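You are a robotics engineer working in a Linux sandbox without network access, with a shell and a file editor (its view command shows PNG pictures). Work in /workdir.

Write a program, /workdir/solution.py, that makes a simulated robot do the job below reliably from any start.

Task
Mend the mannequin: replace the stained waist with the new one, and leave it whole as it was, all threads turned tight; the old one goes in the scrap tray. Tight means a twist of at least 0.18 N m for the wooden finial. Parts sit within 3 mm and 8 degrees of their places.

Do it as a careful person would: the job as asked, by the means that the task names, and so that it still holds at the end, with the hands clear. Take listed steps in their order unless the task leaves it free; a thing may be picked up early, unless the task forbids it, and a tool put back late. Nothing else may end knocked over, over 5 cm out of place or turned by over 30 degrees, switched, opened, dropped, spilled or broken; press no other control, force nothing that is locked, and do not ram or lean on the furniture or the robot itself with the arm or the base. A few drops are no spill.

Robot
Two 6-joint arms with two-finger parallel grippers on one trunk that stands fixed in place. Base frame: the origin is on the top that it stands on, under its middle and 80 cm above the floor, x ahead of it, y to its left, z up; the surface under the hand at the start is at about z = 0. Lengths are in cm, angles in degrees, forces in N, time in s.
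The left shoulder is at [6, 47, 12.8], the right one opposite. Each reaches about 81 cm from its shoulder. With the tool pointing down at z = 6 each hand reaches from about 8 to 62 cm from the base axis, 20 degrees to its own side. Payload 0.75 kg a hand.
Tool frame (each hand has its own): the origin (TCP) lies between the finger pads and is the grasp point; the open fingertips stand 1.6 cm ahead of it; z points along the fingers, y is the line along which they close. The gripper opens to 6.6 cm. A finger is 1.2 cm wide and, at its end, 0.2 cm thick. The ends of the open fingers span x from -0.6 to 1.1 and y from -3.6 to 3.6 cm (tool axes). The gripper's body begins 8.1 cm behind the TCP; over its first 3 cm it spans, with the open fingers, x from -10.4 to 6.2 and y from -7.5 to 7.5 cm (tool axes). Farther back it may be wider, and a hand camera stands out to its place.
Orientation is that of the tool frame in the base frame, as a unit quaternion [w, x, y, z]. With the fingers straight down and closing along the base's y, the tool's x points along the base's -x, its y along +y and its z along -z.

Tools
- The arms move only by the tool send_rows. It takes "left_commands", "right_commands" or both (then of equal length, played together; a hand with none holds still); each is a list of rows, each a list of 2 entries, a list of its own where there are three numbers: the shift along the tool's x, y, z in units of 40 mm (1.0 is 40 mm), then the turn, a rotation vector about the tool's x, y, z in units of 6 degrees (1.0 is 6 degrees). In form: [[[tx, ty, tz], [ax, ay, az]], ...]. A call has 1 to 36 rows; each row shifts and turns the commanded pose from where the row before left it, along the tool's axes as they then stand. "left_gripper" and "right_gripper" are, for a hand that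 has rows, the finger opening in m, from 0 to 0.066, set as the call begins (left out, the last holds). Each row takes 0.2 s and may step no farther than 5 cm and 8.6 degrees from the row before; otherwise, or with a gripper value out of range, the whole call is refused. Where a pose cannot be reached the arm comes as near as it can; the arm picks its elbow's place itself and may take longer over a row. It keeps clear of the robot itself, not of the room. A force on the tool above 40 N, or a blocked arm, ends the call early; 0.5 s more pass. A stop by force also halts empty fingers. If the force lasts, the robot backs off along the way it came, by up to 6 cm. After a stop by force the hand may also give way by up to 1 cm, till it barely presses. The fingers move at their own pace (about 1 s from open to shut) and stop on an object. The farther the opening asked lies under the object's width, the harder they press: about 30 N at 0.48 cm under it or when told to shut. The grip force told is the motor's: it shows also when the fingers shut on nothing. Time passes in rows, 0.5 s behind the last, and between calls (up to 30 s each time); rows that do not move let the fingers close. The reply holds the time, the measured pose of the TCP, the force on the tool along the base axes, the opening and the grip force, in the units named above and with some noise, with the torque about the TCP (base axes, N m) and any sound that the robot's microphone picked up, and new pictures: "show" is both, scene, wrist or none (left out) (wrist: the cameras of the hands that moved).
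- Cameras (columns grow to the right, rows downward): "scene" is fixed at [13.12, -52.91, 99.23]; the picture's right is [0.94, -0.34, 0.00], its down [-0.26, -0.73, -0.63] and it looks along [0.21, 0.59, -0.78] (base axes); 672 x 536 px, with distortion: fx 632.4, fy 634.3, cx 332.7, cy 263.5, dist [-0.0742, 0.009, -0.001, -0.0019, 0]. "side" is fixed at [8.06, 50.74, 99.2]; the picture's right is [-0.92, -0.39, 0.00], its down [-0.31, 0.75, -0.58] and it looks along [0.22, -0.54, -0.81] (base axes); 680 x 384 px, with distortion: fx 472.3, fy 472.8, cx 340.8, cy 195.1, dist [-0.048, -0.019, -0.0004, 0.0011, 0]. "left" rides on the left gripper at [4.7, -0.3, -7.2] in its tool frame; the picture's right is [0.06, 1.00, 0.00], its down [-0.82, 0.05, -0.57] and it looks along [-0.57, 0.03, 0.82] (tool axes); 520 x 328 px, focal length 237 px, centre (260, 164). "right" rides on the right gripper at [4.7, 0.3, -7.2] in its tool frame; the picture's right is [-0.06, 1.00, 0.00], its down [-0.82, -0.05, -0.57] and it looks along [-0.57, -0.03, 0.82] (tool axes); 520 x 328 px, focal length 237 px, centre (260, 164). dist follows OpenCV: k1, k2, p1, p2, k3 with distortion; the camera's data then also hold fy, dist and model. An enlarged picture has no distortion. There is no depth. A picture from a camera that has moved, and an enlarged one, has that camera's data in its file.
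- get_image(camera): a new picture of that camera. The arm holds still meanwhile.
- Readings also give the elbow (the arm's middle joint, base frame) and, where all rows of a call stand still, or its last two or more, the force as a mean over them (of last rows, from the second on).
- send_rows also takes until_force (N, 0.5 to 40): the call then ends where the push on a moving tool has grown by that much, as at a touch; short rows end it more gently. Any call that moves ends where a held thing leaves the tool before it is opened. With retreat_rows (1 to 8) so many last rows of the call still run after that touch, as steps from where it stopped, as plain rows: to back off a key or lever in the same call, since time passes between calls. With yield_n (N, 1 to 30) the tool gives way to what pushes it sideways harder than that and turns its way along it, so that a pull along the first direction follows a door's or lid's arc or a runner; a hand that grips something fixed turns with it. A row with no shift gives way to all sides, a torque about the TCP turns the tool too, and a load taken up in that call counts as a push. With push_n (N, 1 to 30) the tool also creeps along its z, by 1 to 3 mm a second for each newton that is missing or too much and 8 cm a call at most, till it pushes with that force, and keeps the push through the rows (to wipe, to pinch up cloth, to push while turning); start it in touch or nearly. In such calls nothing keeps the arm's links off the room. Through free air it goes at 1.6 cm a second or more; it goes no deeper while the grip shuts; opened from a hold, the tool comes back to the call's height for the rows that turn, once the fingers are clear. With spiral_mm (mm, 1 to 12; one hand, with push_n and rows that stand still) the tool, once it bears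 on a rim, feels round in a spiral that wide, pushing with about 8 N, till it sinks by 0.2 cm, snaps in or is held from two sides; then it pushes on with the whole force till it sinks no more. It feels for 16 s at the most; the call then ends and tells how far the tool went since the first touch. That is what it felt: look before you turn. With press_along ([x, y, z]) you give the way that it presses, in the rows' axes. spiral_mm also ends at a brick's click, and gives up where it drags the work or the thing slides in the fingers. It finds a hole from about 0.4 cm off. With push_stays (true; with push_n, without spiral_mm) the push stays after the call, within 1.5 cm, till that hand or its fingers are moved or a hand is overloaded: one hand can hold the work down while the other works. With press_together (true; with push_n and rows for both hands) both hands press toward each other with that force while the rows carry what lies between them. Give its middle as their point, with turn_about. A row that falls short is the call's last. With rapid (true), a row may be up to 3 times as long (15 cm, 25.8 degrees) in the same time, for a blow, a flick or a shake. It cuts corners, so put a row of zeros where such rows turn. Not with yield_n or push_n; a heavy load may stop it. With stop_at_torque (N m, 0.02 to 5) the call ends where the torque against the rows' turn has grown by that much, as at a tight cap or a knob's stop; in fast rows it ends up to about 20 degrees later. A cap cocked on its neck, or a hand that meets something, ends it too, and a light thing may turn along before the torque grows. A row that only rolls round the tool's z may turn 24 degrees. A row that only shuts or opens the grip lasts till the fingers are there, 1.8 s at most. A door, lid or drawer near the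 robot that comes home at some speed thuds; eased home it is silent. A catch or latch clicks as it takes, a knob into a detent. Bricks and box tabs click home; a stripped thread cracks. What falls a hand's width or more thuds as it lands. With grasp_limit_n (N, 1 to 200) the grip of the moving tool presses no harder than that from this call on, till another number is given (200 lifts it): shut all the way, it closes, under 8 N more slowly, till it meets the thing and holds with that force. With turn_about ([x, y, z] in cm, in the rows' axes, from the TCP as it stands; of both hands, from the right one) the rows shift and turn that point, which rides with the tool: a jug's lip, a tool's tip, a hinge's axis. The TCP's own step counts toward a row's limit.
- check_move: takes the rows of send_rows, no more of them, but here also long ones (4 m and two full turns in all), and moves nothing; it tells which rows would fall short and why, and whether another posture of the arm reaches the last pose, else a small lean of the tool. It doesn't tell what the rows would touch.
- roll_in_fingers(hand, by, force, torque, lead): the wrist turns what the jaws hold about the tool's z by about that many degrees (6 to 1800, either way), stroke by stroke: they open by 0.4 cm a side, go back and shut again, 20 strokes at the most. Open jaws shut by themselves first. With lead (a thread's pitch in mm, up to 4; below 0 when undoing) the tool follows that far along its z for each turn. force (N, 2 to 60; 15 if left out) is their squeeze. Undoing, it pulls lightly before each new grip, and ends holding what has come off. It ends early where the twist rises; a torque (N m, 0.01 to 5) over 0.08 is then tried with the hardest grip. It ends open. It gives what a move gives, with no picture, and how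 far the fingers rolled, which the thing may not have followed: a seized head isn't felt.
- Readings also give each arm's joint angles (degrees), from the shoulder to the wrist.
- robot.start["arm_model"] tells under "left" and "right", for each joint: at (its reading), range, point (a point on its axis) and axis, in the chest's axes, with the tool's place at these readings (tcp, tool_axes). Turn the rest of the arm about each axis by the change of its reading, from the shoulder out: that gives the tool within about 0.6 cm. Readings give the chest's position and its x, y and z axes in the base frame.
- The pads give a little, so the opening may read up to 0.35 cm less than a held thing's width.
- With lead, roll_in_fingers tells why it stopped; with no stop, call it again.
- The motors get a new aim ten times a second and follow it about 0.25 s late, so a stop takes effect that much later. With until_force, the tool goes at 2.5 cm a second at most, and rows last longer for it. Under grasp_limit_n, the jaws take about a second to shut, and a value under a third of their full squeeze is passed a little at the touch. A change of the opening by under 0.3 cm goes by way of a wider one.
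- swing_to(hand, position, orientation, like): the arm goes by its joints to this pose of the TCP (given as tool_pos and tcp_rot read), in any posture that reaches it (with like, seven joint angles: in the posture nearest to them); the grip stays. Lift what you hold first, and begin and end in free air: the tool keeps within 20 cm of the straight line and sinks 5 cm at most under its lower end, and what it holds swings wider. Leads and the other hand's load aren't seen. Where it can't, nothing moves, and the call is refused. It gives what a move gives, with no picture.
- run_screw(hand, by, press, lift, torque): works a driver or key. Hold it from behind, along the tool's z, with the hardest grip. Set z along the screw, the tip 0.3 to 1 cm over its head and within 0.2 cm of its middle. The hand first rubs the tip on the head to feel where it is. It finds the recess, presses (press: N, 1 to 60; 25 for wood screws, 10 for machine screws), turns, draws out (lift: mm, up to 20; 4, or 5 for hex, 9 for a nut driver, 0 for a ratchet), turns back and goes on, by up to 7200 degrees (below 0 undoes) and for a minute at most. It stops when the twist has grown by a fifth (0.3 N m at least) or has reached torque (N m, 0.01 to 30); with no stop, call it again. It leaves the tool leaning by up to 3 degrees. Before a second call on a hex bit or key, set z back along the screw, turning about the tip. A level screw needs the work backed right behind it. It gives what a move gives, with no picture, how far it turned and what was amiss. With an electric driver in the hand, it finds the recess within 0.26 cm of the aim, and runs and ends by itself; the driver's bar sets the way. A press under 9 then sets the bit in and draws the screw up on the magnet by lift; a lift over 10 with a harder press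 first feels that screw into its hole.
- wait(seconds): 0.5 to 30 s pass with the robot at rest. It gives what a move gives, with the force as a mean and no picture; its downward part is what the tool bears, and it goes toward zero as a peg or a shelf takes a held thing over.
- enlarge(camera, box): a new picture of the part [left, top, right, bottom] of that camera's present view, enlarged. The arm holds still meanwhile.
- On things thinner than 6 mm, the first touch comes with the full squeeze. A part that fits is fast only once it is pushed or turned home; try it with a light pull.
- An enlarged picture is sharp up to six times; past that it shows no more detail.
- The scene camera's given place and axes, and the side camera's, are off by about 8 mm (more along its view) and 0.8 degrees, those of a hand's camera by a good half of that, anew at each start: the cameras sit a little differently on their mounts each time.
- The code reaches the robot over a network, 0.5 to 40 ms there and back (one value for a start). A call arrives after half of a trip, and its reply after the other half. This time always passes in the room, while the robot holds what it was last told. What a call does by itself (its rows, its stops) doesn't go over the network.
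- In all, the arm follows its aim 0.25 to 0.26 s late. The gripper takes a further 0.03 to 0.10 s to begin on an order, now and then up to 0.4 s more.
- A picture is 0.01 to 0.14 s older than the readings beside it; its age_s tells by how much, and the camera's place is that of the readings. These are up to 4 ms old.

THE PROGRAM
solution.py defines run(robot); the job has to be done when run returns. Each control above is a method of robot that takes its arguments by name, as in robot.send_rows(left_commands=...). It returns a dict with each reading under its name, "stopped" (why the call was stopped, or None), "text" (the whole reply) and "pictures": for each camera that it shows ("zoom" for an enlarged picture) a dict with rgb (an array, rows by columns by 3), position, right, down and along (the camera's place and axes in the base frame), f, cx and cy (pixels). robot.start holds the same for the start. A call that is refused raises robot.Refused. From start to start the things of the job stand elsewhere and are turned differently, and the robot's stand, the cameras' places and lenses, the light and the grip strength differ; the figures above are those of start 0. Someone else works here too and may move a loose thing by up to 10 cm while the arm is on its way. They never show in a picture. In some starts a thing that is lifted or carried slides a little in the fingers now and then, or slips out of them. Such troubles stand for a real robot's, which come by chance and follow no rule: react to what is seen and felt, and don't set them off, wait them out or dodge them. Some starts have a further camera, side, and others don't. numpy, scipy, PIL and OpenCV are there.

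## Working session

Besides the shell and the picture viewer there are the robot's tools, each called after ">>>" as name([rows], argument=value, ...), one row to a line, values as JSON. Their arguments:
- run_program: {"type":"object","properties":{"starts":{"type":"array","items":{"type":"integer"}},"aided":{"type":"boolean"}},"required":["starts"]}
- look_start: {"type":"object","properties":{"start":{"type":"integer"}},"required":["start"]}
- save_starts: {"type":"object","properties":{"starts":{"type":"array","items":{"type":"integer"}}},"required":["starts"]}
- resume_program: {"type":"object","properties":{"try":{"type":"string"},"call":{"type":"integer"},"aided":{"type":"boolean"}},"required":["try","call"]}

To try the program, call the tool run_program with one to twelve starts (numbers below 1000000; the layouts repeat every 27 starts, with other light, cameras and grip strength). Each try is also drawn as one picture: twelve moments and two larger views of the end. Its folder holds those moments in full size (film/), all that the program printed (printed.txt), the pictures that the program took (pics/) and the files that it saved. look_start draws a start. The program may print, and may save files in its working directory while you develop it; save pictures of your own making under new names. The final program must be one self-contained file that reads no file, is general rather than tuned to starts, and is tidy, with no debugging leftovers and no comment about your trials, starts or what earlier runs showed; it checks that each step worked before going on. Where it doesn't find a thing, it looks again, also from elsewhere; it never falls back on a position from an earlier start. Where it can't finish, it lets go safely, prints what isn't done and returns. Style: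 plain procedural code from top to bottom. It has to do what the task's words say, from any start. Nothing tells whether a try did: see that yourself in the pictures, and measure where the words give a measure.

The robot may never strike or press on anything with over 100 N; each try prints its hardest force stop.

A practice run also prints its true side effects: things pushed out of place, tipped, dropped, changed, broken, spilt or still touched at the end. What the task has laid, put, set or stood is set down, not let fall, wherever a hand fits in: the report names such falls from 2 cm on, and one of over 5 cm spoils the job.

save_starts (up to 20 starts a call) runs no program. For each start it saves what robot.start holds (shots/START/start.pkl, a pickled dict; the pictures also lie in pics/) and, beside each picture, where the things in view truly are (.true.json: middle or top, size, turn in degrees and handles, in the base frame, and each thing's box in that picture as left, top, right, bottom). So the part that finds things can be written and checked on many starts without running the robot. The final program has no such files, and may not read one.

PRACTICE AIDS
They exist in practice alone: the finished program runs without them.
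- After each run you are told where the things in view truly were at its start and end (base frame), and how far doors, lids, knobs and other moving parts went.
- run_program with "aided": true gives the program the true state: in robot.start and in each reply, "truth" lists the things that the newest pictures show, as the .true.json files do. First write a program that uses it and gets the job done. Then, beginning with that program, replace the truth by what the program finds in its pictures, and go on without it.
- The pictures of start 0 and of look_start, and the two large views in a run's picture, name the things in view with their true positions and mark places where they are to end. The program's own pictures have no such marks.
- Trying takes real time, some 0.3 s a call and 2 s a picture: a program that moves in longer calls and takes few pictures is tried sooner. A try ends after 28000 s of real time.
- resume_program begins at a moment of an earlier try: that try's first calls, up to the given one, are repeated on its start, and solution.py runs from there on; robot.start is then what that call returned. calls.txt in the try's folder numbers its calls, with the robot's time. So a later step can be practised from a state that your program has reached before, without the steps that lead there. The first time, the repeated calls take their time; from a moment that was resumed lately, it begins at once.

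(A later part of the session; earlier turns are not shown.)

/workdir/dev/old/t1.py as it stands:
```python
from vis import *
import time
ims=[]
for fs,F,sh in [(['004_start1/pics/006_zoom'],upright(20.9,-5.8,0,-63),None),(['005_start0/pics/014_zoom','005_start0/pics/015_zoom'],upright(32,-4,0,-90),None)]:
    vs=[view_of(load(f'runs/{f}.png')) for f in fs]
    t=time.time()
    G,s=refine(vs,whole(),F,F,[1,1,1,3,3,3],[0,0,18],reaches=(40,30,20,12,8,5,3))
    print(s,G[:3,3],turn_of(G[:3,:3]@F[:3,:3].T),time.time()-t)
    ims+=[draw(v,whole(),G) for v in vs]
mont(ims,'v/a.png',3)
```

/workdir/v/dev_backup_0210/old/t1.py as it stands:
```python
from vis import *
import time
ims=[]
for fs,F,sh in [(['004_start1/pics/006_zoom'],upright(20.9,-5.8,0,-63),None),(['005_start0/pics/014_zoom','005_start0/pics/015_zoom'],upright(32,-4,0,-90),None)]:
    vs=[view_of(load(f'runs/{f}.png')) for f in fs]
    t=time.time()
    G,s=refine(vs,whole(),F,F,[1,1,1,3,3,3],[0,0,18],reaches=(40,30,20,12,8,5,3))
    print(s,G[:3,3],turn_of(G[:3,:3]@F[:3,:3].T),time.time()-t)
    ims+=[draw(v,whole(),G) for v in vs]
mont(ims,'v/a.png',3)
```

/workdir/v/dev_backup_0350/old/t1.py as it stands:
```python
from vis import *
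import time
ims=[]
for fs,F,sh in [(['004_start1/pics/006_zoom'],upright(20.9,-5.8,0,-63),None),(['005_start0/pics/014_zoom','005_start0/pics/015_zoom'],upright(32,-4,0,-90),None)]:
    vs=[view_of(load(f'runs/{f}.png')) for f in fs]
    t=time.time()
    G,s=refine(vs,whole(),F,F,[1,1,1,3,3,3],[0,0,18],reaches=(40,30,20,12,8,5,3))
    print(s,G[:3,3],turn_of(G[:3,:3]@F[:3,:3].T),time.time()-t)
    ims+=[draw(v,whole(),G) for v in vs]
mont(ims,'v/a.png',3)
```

```bash
cd /workdir && cat build.sh && ls v && ls dev | head -100 && wc -l dev/p*.py
```

```text
#!/bin/sh
cd /workdir/dev; cat p0_head.py p1_shapes.py p2_vision.py p3_kin.py p4_motion.py p5_plan.py p6_look.py p7_job.py "$@" > ../solution.py
a.png
b.png
cases.pkl
dev_backup_0210
dev_backup_0350
final_027.py
m0.png
m1.png
m1.txt
m2.png
m2.txt
mock.txt
sc0.pkl
sc1.pkl
a5.py
a6.py
a7.py
a8.py
b1.py
b2.py
b3.py
b4.py
ba.py
c1.py
c2.py
c3.py
c4.py
c5.py
c6.py
c7.py
c8.py
c9.py
d1.py
d2.py
d3.py
e10.py
e11.py
e12.py
e13.py
e8.py
e9.py
f1.py
f2.py
fing.py
g1.py
h1.py
h2.py
h3.py
h4.py
h5.py
h6.py
j1.py
j2.py
j3.py
j4.py
j5.py
j6.py
j7.py
j8.py
jl.py
mock.py
off.py
old
p0_head.py
p1_shapes.py
p2_vision.py
p3_kin.py
p4_motion.py
p5_plan.py
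p6_look.py
p7_job.py
probe.py
probe2.py
r1.py
st.py
state.py
t1.py
t2.py
t3.py
t4.py
tight.py
vis.py
x.py
   99 dev/p0_head.py
   99 dev/p1_shapes.py
  375 dev/p2_vision.py
   48 dev/p3_kin.py
  126 dev/p4_motion.py
  317 dev/p5_plan.py
  329 dev/p6_look.py
  412 dev/p7_job.py
   22 dev/probe.py
   11 dev/probe2.py
 1838 total
```

```bash
cd /workdir && cat dev/p7_job.py
```

```text
# ---------------------------------------------------------------- taking and setting parts

GRIP_FORCE, LOOSE_GRIP = 20, 6
PECKS = [(0.12, 0), (0.26, 0), (0, 0), (0.12, 0.16), (0.12, -0.16), (0.4, 0), (-0.14, 0),
         (0.26, 0.12), (0.26, -0.12), (0, 0.12), (0, -0.12), (0.12, 0.32), (0.12, -0.32)]


def approach(robot, hand, name, grip):
    """Brings the open fingers round a part, looking at it on the way."""
    make_room_for(robot, hand)
    travel(robot, hand, backed(frame_of(name) @ grip, HOVER))
    look_at(robot, hand, name)
    if not usable([(hand, 1, grip)], frame_of(name), obstacles(name)):
        raise Setback("the " + name + " has to be taken from another side")
    for distance in (HOVER - 1, 3.5):
        glide(robot, hand, backed(frame_of(name) @ grip, distance))
    look_at(robot, hand, name, 0.3)
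    settle(robot, hand, frame_of(name) @ grip, 1)


def grasp(robot, hand, name, force):
    """Shuts the fingers on a part; gives its pose in the tool's frame, midway between them."""
    place = inverse(tool_of(hand)) @ frame_of(name)
    line = PAD + np.outer(np.arange(-4, 4, 0.02), [0, 1, 0])
    inside = line[contains(SHAPES[name], carry(inverse(place), line), 0), 1]
    set_grip(robot, hand, 0, force)
    if not len(inside) or abs(ARMS[hand]["opening"] - np.ptp(inside)) > 0.7:
        forget(name)
        raise Setback("the fingers did not close on the " + name)
    return shifted(place, [0, -inside.mean(), 0])


def holding(hand, frame):
    """The tool's pose that puts the held part at this pose."""
    return frame @ inverse(ARMS[hand]["held"][1])


def part_pose(hand):
    return tool_of(hand) @ ARMS[hand]["held"][1]


def lift(robot, hand):
    """Draws the held part straight up, off the post or the table."""
    frame = part_pose(hand)
    if over_post(frame) and tilt_of(frame) < 8:
        frame = upright(*THINGS["stand"][:2, 3], frame[2, 3], yaw_of(frame))
    if raised(frame)[2, 3] > frame[2, 3] + 1:
        for higher in [shifted(frame, UP)] + between(shifted(frame, UP), raised(frame), 4):
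            glide(robot, hand, holding(hand, higher), 0.8)


def take_up(robot, hand, name):
    """Grips the part that is between the fingers and lifts it."""
    ARMS[hand]["held"] = name, grasp(robot, hand, name, GRIP_FORCE)
    forget(name)
    lift(robot, hand)
    look_in_hand(robot, hand)


def bears(lag, push, limit):
    """Whether the hand has met something: the less its push has grown, the farther it has to trail its aim."""
    if push > limit:
        return lag > 0.15
    return lag > (0.09 * max(limit, 5) if push > 2.8 else 1)


def lower(robot, hand, goal, heights, limit=5):
    """Lowers the held part through these heights above the goal till it bears on something with that force.

    Sideways it gives way to the post. Gives the height that it came to and whether it bears."""
    arm, pushes = ARMS[hand], []
    for height in heights:
        sag = arm["sag"]
        glide(robot, hand, holding(hand, shifted(goal, height * UP)), 0.8)
        push, lag = arm["force"][2], part_pose(hand)[2, 3] - goal[2, 3] - height
        if pushes and bears(lag, push - np.median(pushes), limit):
            arm["sag"] = sag
            send(robot, hand, [shifted(arm["aim"], lag * UP)])
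            return height + lag, True
        pushes.append(push)
        if over_post(goal) and goal[2, 3] + height < SEAT["finial"]:
            goal = shifted(goal, (part_pose(hand) - goal)[:3, 3] * [0.6, 0.6, 0])
    return part_pose(hand)[2, 3] - goal[2, 3], False


def draw_back(robot, hand):
    tool = tool_of(hand)
    for opening, distance in ((min(FULLY_OPEN, ARMS[hand]["opening"] + 1.6), 2.5), (FULLY_OPEN, HOVER)):
        set_grip(robot, hand, opening)
        glide(robot, hand, within_reach(hand, backed(tool, distance)))


def release(robot, hand):
    """Lets go of the held part where it stands and draws the hand back."""
    name, frame = ARMS[hand]["held"][0], part_pose(hand)
    if over_post(frame):
        STACK[name] = frame[2, 3] - THINGS["stand"][2, 3]
    elif not has_fallen(frame):
        THINGS[name] = levelled(frame, middle_of(name))
    ARMS[hand]["held"] = None
    draw_back(robot, hand)


def put_down(robot, hand, goal):
    """Sets the held part on the table or in the tray."""
    name = ARMS[hand]["held"][0]
    travel(robot, hand, holding(hand, raised(goal)))
    measured = look_in_hand(robot, hand)
    height, _ = lower(robot, hand, goal, np.r_[6, np.arange(4.6, 1, -0.7), np.arange(0.7, -1.8, -0.4)])
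    if measured and height > 1.2:
        raise Setback("something is in the way of the " + name)
    release(robot, hand)
    if name in THINGS:
        look_at(robot, hand, name)


def sight_post(robot, hand, goal):
    """Looks at the post past the held part, from the one side and from the other."""
    above = holding(hand, raised(goal))
    along, across = unit(above[:3, 2] * [1, 1, 0]), above[:3, 1]
    for side in (1, -1):
        ways = [(7, 8.5 * side), (3, 7 * side), (0, 6.5 * side), (5, -8 * side)]
        tools = [shifted(above, aside * across - back * along - UP) for back, aside in ways]
        travel(robot, hand, best_pose([hand], tools)[1])
        look_at_stand(robot, hand)


def thread_on(robot, hand, goal):
    """Tries the held part on the stud, here and there, till it goes over it; gives its height above the goal."""
    name, entry = ARMS[hand]["held"][0], POST_TOP - goal[2, 3]
    sight_post(robot, hand, goal)
    travel(robot, hand, holding(hand, raised(goal)))
    along, across = unit(tool_of(hand)[:3, 2] * [1, 1, 0]), tool_of(hand)[:3, 1]
    for ahead, aside in PECKS:
        if not look_in_hand(robot, hand):
            raise Setback("the " + name + " sits askew in the fingers")
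        if name == "finial":
            glide(robot, hand, holding(hand, shifted(goal, (entry + 2) * UP)))
            look_at_stand(robot, hand)
        heights = entry + np.array([1.3, 0.7, 0.3, 0, -0.25, -0.5])
        height, _ = lower(robot, hand, shifted(goal, ahead * along + aside * across), heights, 4)
        if height < entry - 0.28:
            return height
        glide(robot, hand, holding(hand, raised(goal)))
    raise Setback("the " + name + " does not go onto the post")


def put_on_post(robot, hand, goal):
    """Guides the held part down the post to its seat; where it jams, it is eased back and held more loosely."""
    name = ARMS[hand]["held"][0]
    height = thread_on(robot, hand, goal)
    for _ in range(4):
        steps = height - np.r_[0.5:3:0.5, 3.5:16:1]
        height, jammed = lower(robot, hand, goal, steps[steps > 0.7], 11)
        if not jammed or height < 1.5:
            break
        height = min(height + 1.2, POST_TOP - 0.4 - goal[2, 3])
        glide(robot, hand, holding(hand, shifted(goal, height * UP)), 0.4, learn=False)
        set_grip(robot, hand, 0, LOOSE_GRIP)
        look_in_hand(robot, hand)
    else:
        raise Setback("the " + name + " jams on the post")
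    lower(robot, hand, goal, np.arange(height - 0.3, -0.3 if name == "finial" else -0.6, -0.3))
    release(robot, hand)
    if abs(measure_height(robot, hand, name) + SEAT[name] - goal[2, 3]) < 0.3:
        STACK[name] = goal[2, 3]


def move(robot, name, goals, bare):
    """Takes a part to one of the goals, or to a place on the table from where it can go on."""
    (hand, _, grip), goal = plan_righting(name, bare) if has_fallen(frame_of(name)) else plan_leg(name, goals, bare)
    approach(robot, hand, name, grip)
    take_up(robot, hand, name)
    (put_on_post if over_post(goal) else put_down)(robot, hand, goal)


def put_aside(robot, hand):
    """Sets the held part down on a free place of the table, upright if the grip allows it."""
    lift(robot, hand)
    frame = part_pose(hand)
    rest(robot, hand)
    (name, place), bare = ARMS[hand]["held"], bare_table(robot)
    for tilt in (0, 30, -30, 90, -90, 180):
        rating, _, goal = plan_parking(name, [(hand, 1, inverse(place))], [], frame[:3, 3], bare, tipped(name, tilt))
        if rating:
            return put_down(robot, hand, goal)
    raise Setback("there is no place for the " + name)


# ---------------------------------------------------------------- the finial's thread

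THREAD_LENGTH = 0.6
TURNING_OPEN = 4.6
LIGHT_GRIP, HARD_GRIP = 10, 200
SEATED_TORQUE, TIGHT_TORQUE = 0.12, 0.25


def finial_grip(bearing):
    return tool_pose(frame_of("finial")[:3, 3] + GRIP_HEIGHT["finial"] * UP, bearing, 20)


def reach_for_finial(robot):
    """Brings the hand that can swing round the finial best to it; gives the hand, its bearing and half its swing."""
    choices, blocks = [], obstacles("finial")
    for hand in SIDE:
        middle = heading(THINGS["stand"][:3, 3] - shoulder_of(hand))
        for half in range(20, 66, 5):
            tools = [finial_grip(middle + share * half) for share in (-1, -0.5, 0, 0.5, 1)]
            rating = ease(hand, tools + [backed(tools[2], HOVER)], blocks)
            choices.append((min(rating, 8) * half + rating, hand, middle, half))
    rating, hand, middle, half = max(choices)
    if rating == 0:
        raise Setback("the finial cannot be reached")
    approach(robot, hand, "finial", inverse(frame_of("finial")) @ finial_grip(middle))
    return hand, middle, half


def sweep(robot, hand, start, end, step=7, rise=0, **options):
    """Swings the hand round the finial's axis."""
    bearings = np.linspace(start, end, int(np.ceil(abs(end - start) / step)) + 1)[1:]
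    path = [posture_for(hand, shifted(finial_grip(bearing), rise * UP)) for bearing in bearings]
    return follow(robot, hand, path, **options)


def take_hold(robot, hand, bearing, force):
    """Swings the open fingers round the finial to this bearing and shuts them."""
    now = bearing + wrap(heading(tool_of(hand)[:3, 2]) - bearing)
    if abs(now - bearing) > 5:
        expect_free(sweep(robot, hand, now, bearing))
    if gap(tool_of(hand), finial_grip(bearing))[0] > 0.2:
        glide(robot, hand, finial_grip(bearing), learn=False)
    if gap(tool_of(hand), finial_grip(bearing))[0] > 0.4:
        settle(robot, hand, finial_grip(bearing), within=0.3)
    grasp(robot, hand, "finial", force)


def stroke(robot, hand, start, end, force, **options):
    """Turns the finial once and lets go, bearing down on it when it goes on; tells whether the torque ended it."""
    take_hold(robot, hand, start, force)
    rise = tool_of(hand)[2, 3] - finial_grip(start)[2, 3] - (0.25 if end < start else 0)
    stopped = sweep(robot, hand, start, end, 3 if force == HARD_GRIP else 7, rise, learn=False, **options)
    set_grip(robot, hand, TURNING_OPEN)
    if stopped and "torque" not in stopped:
        expect_free(stopped)
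    return bool(stopped)


def comes_off(robot, hand, bearing):
    """Tries with a light pull whether the finial has left its thread; if so, it stays in the fingers."""
    take_hold(robot, hand, bearing, 4)
    start, height = tool_of(hand), STACK["finial"]
    glide(robot, hand, shifted(start, 0.5 * UP), 0.3)
    STACK["finial"] += 0.3
    if measure_height(robot, hand, "finial") > height - SEAT["finial"] + 0.2:
        return True
    glide(robot, hand, start, 0.3)
    set_grip(robot, hand, TURNING_OPEN)
    STACK["finial"] = height
    return False


def unscrew(robot):
    """Turns the finial out of its thread and sets it aside."""
    hand, middle, half = reach_for_finial(robot)
    before, rise = 0, measure_height(robot, hand, "finial")
    for batch in range(14):
        if rise < THREAD_LENGTH / 2 and (batch == 0 or rise < before + 0.04):
            stroke(robot, hand, middle - 20, middle + 20, HARD_GRIP)
        for _ in range(4 if rise < THREAD_LENGTH - 0.1 else 2):
            stroke(robot, hand, middle - half, middle + half, LIGHT_GRIP)
        before, rise = rise, measure_height(robot, hand, "finial")
        if rise > THREAD_LENGTH - 0.08 and comes_off(robot, hand, middle):
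            take_up(robot, hand, "finial")
            put_aside(robot, hand)
            return
    raise Setback("the finial does not come off")


def screw_on(robot):
    """Turns the finial down its thread, then tightens it till two strokes in a row end on the torque."""
    hand, middle, half = reach_for_finial(robot)
    rises = [measure_height(robot, hand, "finial")]
    for _ in range(30):
        stopped = any(stroke(robot, hand, middle + half, middle - half, LIGHT_GRIP, stop_at_torque=SEATED_TORQUE)
                      for _ in range(2))
        rises.append(measure_height(robot, hand, "finial"))
        stalled = len(rises) > 3 and rises[-1] > rises[-4] - 0.06
        if rises[-1] < 0.15 and (stopped or stalled):
            break
    else:
        raise Setback("the finial does not go down its thread")
    stops = []
    while stops[-2:] != [True, True]:
        if len(stops) == 16:
            raise Setback("the finial does not get tight")
        stops.append(stroke(robot, hand, middle + 20, middle - 20, HARD_GRIP, stop_at_torque=TIGHT_TORQUE))
        measure_height(robot, hand, "finial")
    draw_back(robot, hand)


# ---------------------------------------------------------------- the job

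def survey(robot, _):
    for hand in SIDE:
        set_grip(robot, hand, FULLY_OPEN)
        calibrate(robot, hand)
    find_stand(robot)
    take_stock(robot)


def take_off(robot, name):
    if name == "finial" and name in STACK:
        unscrew(robot)
    elif name in STACK:
        move(robot, name, [], take_stock(robot))


def scrap(robot, name):
    for _ in range(6):
        forget("tray")
        bare = take_stock(robot)
        if np.all(np.abs(carry(inverse(THINGS["tray"]) @ frame_of(name), middle_of(name))) < [5.5, 4, 3.8]):
            return
        move(robot, name, [THINGS["tray"] @ upright(0, 0, 0.4, yaw) for yaw in range(0, 360, 30)], bare)
    raise Setback("the " + name + " does not get into the tray")


def put_on(robot, name):
    height, yaws = (SEAT[name] + THREAD_LENGTH, range(0, 360, 15)) if name == "finial" else (SEAT[name], [0])
    for _ in range(7):
        bare = take_stock(robot)
        if STACK.get(name, np.inf) > height + 0.3:
            move(robot, name, [THINGS["stand"] @ upright(0, 0, height, yaw) for yaw in yaws], bare)
        elif name == "finial":
            return screw_on(robot)
        elif sits_backward(robot, name):
            move(robot, name, [], bare)
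            THINGS[name] = THINGS[name] @ FLIP
            find_front(robot, name)
        else:
            return None
    raise Setback("the " + name + " does not get onto its seat")


def free_hands(robot):
    """Sets down what the hands hold and takes them aside."""
    note(robot.wait(seconds=3))
    for hand, arm in ARMS.items():
        if arm["held"] and arm["opening"] > 1:
            frame = part_pose(hand)
            seated = over_post(frame) and frame[2, 3] < min(SEAT[arm["held"][0]] + 1.5, POST_TOP - 0.2)
            (release if seated else put_aside)(robot, hand)
        arm["held"] = None
        if room(hand, arm["joints"], obstacles()) < 2:
            draw_back(robot, hand)
        set_grip(robot, hand, FULLY_OPEN)
        tool = tool_of(hand)
        if tool[2, 3] < 12:
            follow(robot, hand, [posture_for(hand, higher) for higher in between(tool, shifted(tool, 8 * UP), 2)])
    make_room_for(robot, None)


def let_go(robot):
    """Frees the hands at the end; a part for which there is no better place is set down where it is."""
    for attempt in range(4):
        try:
            for hand, arm in ARMS.items():
                if arm["held"] and attempt > 1:
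                    frame = part_pose(hand)
                    lower(robot, hand, frame, -np.arange(0.5, frame[2, 3] + 2, 0.5))
                    release(robot, hand)
            return free_hands(robot)
        except Exception:  # nothing may keep the hands from trying again
            continue


def persist(robot, step, name):
    """Does a step; after a setback it frees the hands, looks for everything anew and tries again.

    Gives the last setback if the step cannot be done."""
    for attempt in range(6):
        try:
            if attempt:
                free_hands(robot)
            if attempt and step is not survey:
                find_stand(robot)
                take_stock(robot)
            step(robot, name)
            return None
        except Exception as setback:  # a refused call or a failed reckoning counts as a setback too
            trouble = str(setback)
    return trouble


def run(robot):
    STACK.update({name: height for name, height in SEAT.items() if name != "new waist"})
    CAMERAS.update({camera: np.eye(4) for camera in ("scene", "side") if camera in robot.start["pictures"]})
    set_up_arms(robot)
    steps = [(survey, "table", "look over")]
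    steps += [(take_off, name, "take off") for name in ("finial", "neck", "shoulder", "bust")]
    steps += [(scrap, "stained waist", "scrap")]
    steps += [(put_on, name, "put on") for name in ("new waist", "bust", "shoulder", "neck", "finial")]
    steps += [(scrap, "stained waist", "check on")]
    for index, (step, name, _) in enumerate(steps):
        trouble = persist(robot, step, name)
        if trouble:
            let_go(robot)
            undone = ", ".join(f"{verb} the {what}" for _, what, verb in steps[index:])
            print(f"Stopped, as {trouble}. Not done: {undone}.")
            return
    print("The mannequin is mended.")
```

```bash
cd /workdir && cat dev/t1.py && cat dev/probe.py && cat dev/x.py && ls && ls tries 2>/dev/null | tail -15
```

```text
import re,glob,sys
for f in sorted(glob.glob('runs/0[0-9][0-9]_start*/log.txt')):
    if not any(f.startswith('runs/'+r) for r in sys.argv[1:]): continue
    t=open(f).read(); 
    if 'STEP put_on finial' not in t: continue
    t=t.split('STEP put_on finial')[1].split('STEP')[0]; out=[]; y=None; sw=None; row=''
    for l in t.split('\n'):
        m=re.search(r'STOPPED stopped in row (\d+).*?([0-9.]+) N m',l)
        if m: row='r'+m[1]
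        m=re.search(r'sweep (\S+) t6 (\S+) Tz (\S+) F \[(.*?)\]',l)
        if m: sw=(m[1],m[3])
        m=re.search(r'stroke \w+ -> \((\w)\w+, (\d+)',l)
        if m: out.append('%s%s[%s %s %s]'%(m[1],m[2],sw[0],sw[1],row)); row=''
        m=re.search(r'measure_height \w+ finial ->.*finial \[.*?\] y(\S+) t.*stand.* y(\S+) t',l)
        if m:
            z=float(m[1])-float(m[2])
            if y is not None: out.append('%+d'%((y-z)%360 if (y-z)%360<330 else (y-z)%360-360))
            y=z
    k=[i for i,o in enumerate(out) if '200[' in o]
    if k: print(f[5:17],*out[k[0]-2:])

def probe(robot):
    say('FINAL',tell('stand','hip','new waist','bust','shoulder','neck','finial','stained waist','tray'))
    hand,middle,half=reach_for_finial(robot); A=ARMS[hand]; base=[]
    for hard in (0,1):
        b=middle+16
        if hard: take_hold(robot,hand,b,HARD_GRIP)
        else: set_grip(robot,hand,TURNING_OPEN); _sweep(robot,hand,middle,b)
        rise=tool_of(hand)[2,3]-finial_grip(b)[2,3]-.1; o=[]
        for k in range(16):
            if _sweep(robot,hand,b-2*k,b-2*k-2,7,rise,learn=False): break
            if not hard: base.append(A['torque'][2]); continue
            Tz=A['torque'][2]-base[k]; robot.get_image(camera=hand); y=TRUTH['finial']['yaw']-TRUTH['stand']['yaw']
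            if k==0: y0=y; s0=TRUTH['stand']['yaw']
            o.append('%.2f/%d/%d'%(Tz,wrap(y0-y),wrap(b-heading(tool_of(hand)[:3,2]))))
            if Tz>.42 or wrap(y0-y)>12 or abs(TRUTH['stand']['yaw']-s0)>1: break
    say('PROBE base',np.array(base),'\nPROBE',*o)
    draw_back(robot,hand); rest(robot,hand)
_run0=_run
def _run(robot):
    _run0(robot)
    if STACK.get('finial',99)<25.1 and 'new waist' in STACK: robot.get_image(camera='scene'); probe(robot)


import pickle,time,sys,traceback
np.set_printoptions(precision=2, suppress=True, linewidth=200)
TRUTH={'t':0}; LOG=[]; CALLS=[0]; OUT=open('log.txt','w'); PICS=[0]
def say(*a): print('[%d t%.0f]'%(CALLS[0],TRUTH['t']),*a,file=OUT,flush=True)
NAMES={'mannequin stand':'stand','hip section':'hip','stained waist':'stained waist','waist':'new waist','bust section':'bust','shoulder section':'shoulder','neck section':'neck','wooden finial':'finial','scrap tray':'tray','spare part board':'board'}
def absorb(r):
    if 't' in r: TRUTH['t']=r['t']
    t=r.get('truth')
    if isinstance(t,dict): t=t['things']
    for e in t or []:
        if 'centre' in e and e['name'] in NAMES:
            n=NAMES[e['name']]; o=TRUTH.get(n)
            if any(A['held'] and A['held'][0]==n for A in ARMS.values()): HELD[n]=CALLS[0]
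            if o and o['when']>HELD.get(n,-1) and (np.linalg.norm(np.subtract(o['centre'],e['centre']))>1 or abs(o['tilt']-e['tilt'])>10 or n!='finial' and abs(wrap(o['yaw']-e['yaw']))>6): say('   MOVED',n,'since',o['when'],o['centre'],o['yaw'],'->',e['centre'],e['yaw'],'tilt',e['tilt'])
            TRUTH[n]=dict(e,when=CALLS[0])
    for A in ARMS.values():
        if A['held']: HELD[A['held'][0]]=CALLS[0]+1
    if r.get('stopped') or 'out of reach' in r.get('text',''): say('   STOPPED',r.get('stopped'),[l for l in r['text'].split('\n') if 'sound' in l or 'reach' in l or 'hear' in l])
    else:
        for l in r.get('text','').split('\n'):
            if any(w in l for w in('sound','thud','click','crack','heard')): say('   >>',l)
    return r
HELD={}; SB=[]
def _init(s,m):
    Exception.__init__(s,m); say('SETBACK',m,[f.name for f in traceback.extract_stack()[:-1] if 'solution' in f.filename and f.name not in('g','run','_run','persist')]); SB.append(m)
    pickle.dump({'log':[],'arms':ARMS,'things':THINGS,'stack':STACK,'cameras':CAMERAS},open('sb%d.pkl'%CALLS[0],'wb'))
Setback.__init__=_init
class Spy:
    def __init__(s,r): s.r=r; s.start=r.start; s.Refused=r.Refused; absorb(r.start)
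    def __getattr__(s,n):
        def f(**k): CALLS[0]+=1; return absorb(getattr(s.r,n)(**k))
        return f
def tell(*names): return ' | '.join('%s%s %s y%s t%s'%(n,'' if TRUTH[n]['when']>=CALLS[0]-1 else '(old)',TRUTH[n]['centre'],TRUTH[n]['yaw'],TRUTH[n]['tilt']) for n in names if n in TRUTH)
def keep(view,tag,**kw): LOG.append(dict(tag=tag,call=CALLS[0],view={k:(v if k!='rgb' else (v-20).astype(np.uint8)) for k,v in view.items() if k!='planes'},**kw))
def save(): pickle.dump({'log':LOG,'arms':ARMS,'things':THINGS,'stack':STACK,'cameras':CAMERAS},open('log.pkl','wb'))
_locate=locate
def locate(views,body,priors,spread,pivot,others=(),**k):
    t=time.process_time(); r=_locate(views,body,priors,spread,pivot,others,**k); f=sys._getframe(1); tag=f.f_code.co_name; L=f.f_locals
    pr=min(priors,key=lambda p:gap(p,r[0])[1]); pv=np.array(pivot,float); name=L.get('name','stand'); who=L.get('hand',L.get('camera'))
    say('   #%d'%len(LOG),tag,who,name,'%.2f'%r[1],carry(r[0],pv)-carry(pr,pv),offset(r[0],pr)[3:].round(1),'%.1fs'%(time.process_time()-t),tell(name) if tag!='look_at_stand' else tell('stand'))
    keep(views[0],tag,body=body,prior=pr,priors=priors,seen=r[0],score=r[1],others=others,spread=spread,pivot=pv,name=name,who=who,truth=dict(TRUTH),joints=ARMS[who]['joints'] if who in ARMS else None)
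    return r
_glide=glide
def glide(robot,hand,goal,*a,**k):
    try: _glide(robot,hand,goal,*a,**k)
    finally:
        A=ARMS[hand]; say('      glide',sys._getframe(1).f_code.co_name,'z%.1f'%goal[2,3],offset(tool_of(hand),goal)[:3],'%.1f'%gap(tool_of(hand),goal)[1],'F',A['force'],'g',A['opening'])
def _traced(name,show=lambda a,r:r):
    f=globals()[name]
    def g(*a,**k):
        r=f(*a,**k); say(name,*[x for x in a if isinstance(x,str)],'->',show(a,r)); return r
    globals()[name]=g
_traced('find',lambda a,r:(THINGS[a[1]][:3,3],round(yaw_of(THINGS[a[1]])),tell(a[1])))
_traced('plan_leg',lambda a,r:(r[0][0],round(np.degrees(np.arccos(-r[0][2][2,2]))),r[1][:3,3],round(yaw_of(r[1]))))
_traced('grasp',lambda a,r:ARMS[a[1]]['opening'])
_traced('acquaint',lambda a,r:ARMS[a[1]]['error'])
_traced('faced_by_tape',lambda a,r:None if r is None else round(yaw_of(r)))
_traced('stroke',lambda a,r:(r,a[4],round(a[3]-a[2])))
_traced('measure_height',lambda a,r:(round(r,2),tell(a[2],'stand')))
_traced('lower',lambda a,r:(round(r[0],2),r[1]))
for _n in('comes_off','reach_for_finial','find_on_post','thread_on'): _traced(_n)
_sweep=sweep
def sweep(robot,hand,start,end,*a,**k):
    r=_sweep(robot,hand,start,end,*a,**k); A=ARMS[hand]
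    if a: say('      sweep',round(wrap(heading(tool_of(hand)[:3,2])-start)),'t6 %.2f'%(A['torque']@A['read'][:3,2]),'Tz',A['torque'][2],'F',A['force'],'g',A['opening'],'rise %.2f'%a[1],offset(tool_of(hand),finial_grip(heading(tool_of(hand)[:3,2])))[:3])
    return r
_check_aim=check_aim
def check_aim(hand):
    A=ARMS[hand]; a=A['aim']; _check_aim(hand)
    if a is not A['aim']: say('RESYNC',hand,gap(a,A['aim']))
_persist=persist
def persist(robot,step,name):
    pickle.dump({'log':[],'arms':ARMS,'things':THINGS,'stack':STACK,'cameras':CAMERAS},open('st%d.pkl'%CALLS[0],'wb'))
    say('STEP',step.__name__,name); return _persist(robot,step,name)
def _guard(name):
    f=globals()[name]
    def g(*a,**k):
        try: return f(*a,**k)
        except Setback: raise
        except Exception: say('CRASH',traceback.format_exc()); SB.append('CRASH'); raise
    g.__name__=name; globals()[name]=g
for _n in('survey','take_off','scrap','put_on','free_hands','find_stand','take_stock'): _guard(_n)
_run=run
def run(robot):
    try: _run(Spy(robot))
    except Exception: say(traceback.format_exc()); print(traceback.format_exc()[-300:])
    print(len(SB),'setbacks:',*dict.fromkeys(SB),sep=' | '); save()
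build.sh
dev
mont.py
pics
runs
shots
solution.py
start0
v
```

```bash
cd /workdir && python3 dev/t1.py 032 2>&1 | cut -c1-260 | head -80
```

```text
032_start159 T10[-30 -0.08 ] +131 F200[-39 0.12 ] +24 T200[-16 -0.2 ] +7 T200[-15 -0.36 ] +1
032_start160 T10[-93 -0.1 ] +93 F200[-40 0.46 ] +28 T200[-3 -0.33 ] +0 F200[-41 0.13 ] +6 T200[-9 -0.17 ] +0 T200[-9 -0.15 ] +0
032_start161 T10[-40 -0.12 ] +113 T200[-18 -0.1 ] +18 T200[-10 -0.21 ] +0
032_start162 T10[-114 -0.18 ] +112 F200[-39 0.31 ] +25 T200[-3 -0.28 ] +0 T200[-24 -0.23 ] +1
032_start163 T10[-17 -0.12 ] +110 T200[-39 0.02 ] +33 T200[-11 -0.19 ] +0
032_start164 T10[-23 -0.14 ] +123 F200[-38 0.36 ] +25 T200[-9 -0.1 ] +5 T200[-8 -0.22 ] +0
032_start165 T10[-17 -0.06 ] +116 F200[-39 0.32 ] +22 T200[-4 -0.17 ] +0 F200[-39 0.49 ] +8 T200[-2 -0.18 ] +0 T200[-34 -0.24 ] +0
032_start166 T10[-22 -0.17 ] +124 F200[-40 0.31 ] +25 T200[-4 -0.32 ] +1 T200[-6 -0.26 ] +1
032_start167 T10[-21 -0.08 ] +0 F200[-40 0.07 ] +40 F200[-40 0.06 ] +39 F200[-39 0.09 ] +39 F200[-40 0.05 ] +39 T200[-9 -0.11 ] +8 T200[-7 -0.2 ] +6
032_start168 T10[-46 -0.08 ] +103 T200[-7 -0.2 ] +6 T200[-10 -0.09 ] +7
032_start169 T10[-33 -0.13 ] +27 T200[-15 -0.23 ] +19 T200[-11 -0.24 ] +2
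032_start170 T10[-23 -0.11 ] +1 T200[-7 -0.28 ] +0 T200[-8 -0.28 ] +0
```

```bash
cd /workdir && cp -r dev v/dev_backup_0750 && python3 - <<'E'
p='dev/p7_job.py'; t=open(p).read()
t=t.replace('till two strokes in a row end on the torque','till three strokes in a row end on the torque')
t=t.replace('''    while stops[-2:] != [True, True]:
        if len(stops) == 16:''','''    while stops[-3:] != [True] * 3:
        if len(stops) == 20:''')
open(p,'w').write(t)
E
./build.sh && diff solution.py v/final_027.py; ./build.sh x.py probe.py && python3 -c "import ast;ast.parse(open('solution.py').read())"; grep -h "^PROBE " runs/032_*/log.txt | cut -c1-220
```

```text
1674c1674
<     """Turns the finial down its thread, then tightens it till three strokes in a row end on the torque."""
---
>     """Turns the finial down its thread, then tightens it till two strokes in a row end on the torque."""
1687,1688c1687,1688
<     while stops[-3:] != [True] * 3:
<         if len(stops) == 20:
---
>     while stops[-2:] != [True, True]:
>         if len(stops) == 16:
PROBE 0.08/0/2 0.16/0/4 0.09/0/6 0.11/0/8 0.13/0/10 0.31/0/12 0.35/1/14 0.25/2/16 0.34/3/17 0.27/5/19 0.41/6/22 0.43/8/24
PROBE 0.11/0/1 0.12/0/4 0.34/0/5 0.30/0/7 0.46/1/9
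PROBE 0.08/0/2 0.19/0/3 0.31/0/6 0.33/1/7 0.32/3/9 0.33/4/11 0.30/6/13 0.41/8/16 0.43/9/17
PROBE 0.21/0/2 0.18/0/3 0.15/0/6 0.11/1/7 0.10/1/10 0.02/1/12 0.18/1/13 0.28/1/16 0.31/1/18 0.29/1/20 0.37/3/22 0.49/4/24
PROBE 0.34/0/1 0.39/0/3 0.47/0/5
PROBE 0.18/0/2 0.30/0/3 0.43/1/6
PROBE 0.30/0/1 0.39/1/4 0.31/1/5 0.33/1/7 0.30/1/9 0.25/1/11 0.15/1/14 0.20/1/16 0.03/1/18 0.12/1/19 -0.05/1/22 0.02/1/23 -0.11/1/25 0.18/1/27 0.22/1/29 0.32/2/31
PROBE 0.16/0/1 0.26/0/3 0.36/1/5 0.25/3/8 0.41/5/10 0.38/6/11 0.41/8/13 0.42/10/15 0.42/12/18
PROBE 0.26/0/1 0.24/2/5 0.19/4/6 0.34/6/8 0.32/7/10 0.35/9/12 0.33/11/14 0.39/13/16
PROBE 0.32/0/1 0.26/1/3 0.23/1/6 0.13/1/8 0.10/1/10 0.31/1/12 0.24/2/14 0.30/2/15 0.10/2/17 0.09/2/20 -0.01/2/22 0.05/2/23 0.15/2/26 0.07/2/27 0.26/2/29 0.37/2/32
PROBE 0.07/0/1 0.15/0/3 0.27/0/5 0.27/0/7 0.36/2/10 0.33/3/11 0.29/4/13 0.30/6/15 0.41/8/17 0.44/9/19
PROBE 0.20/0/1 0.36/1/4 0.09/0/6 0.29/1/8 0.40/2/10 0.37/3/12 0.37/4/14 0.36/5/16 0.39/5/17 0.28/6/19 0.26/6/21 0.31/6/24 0.23/6/25 0.19/7/28 0.27/7/29 0.22/7/31
```

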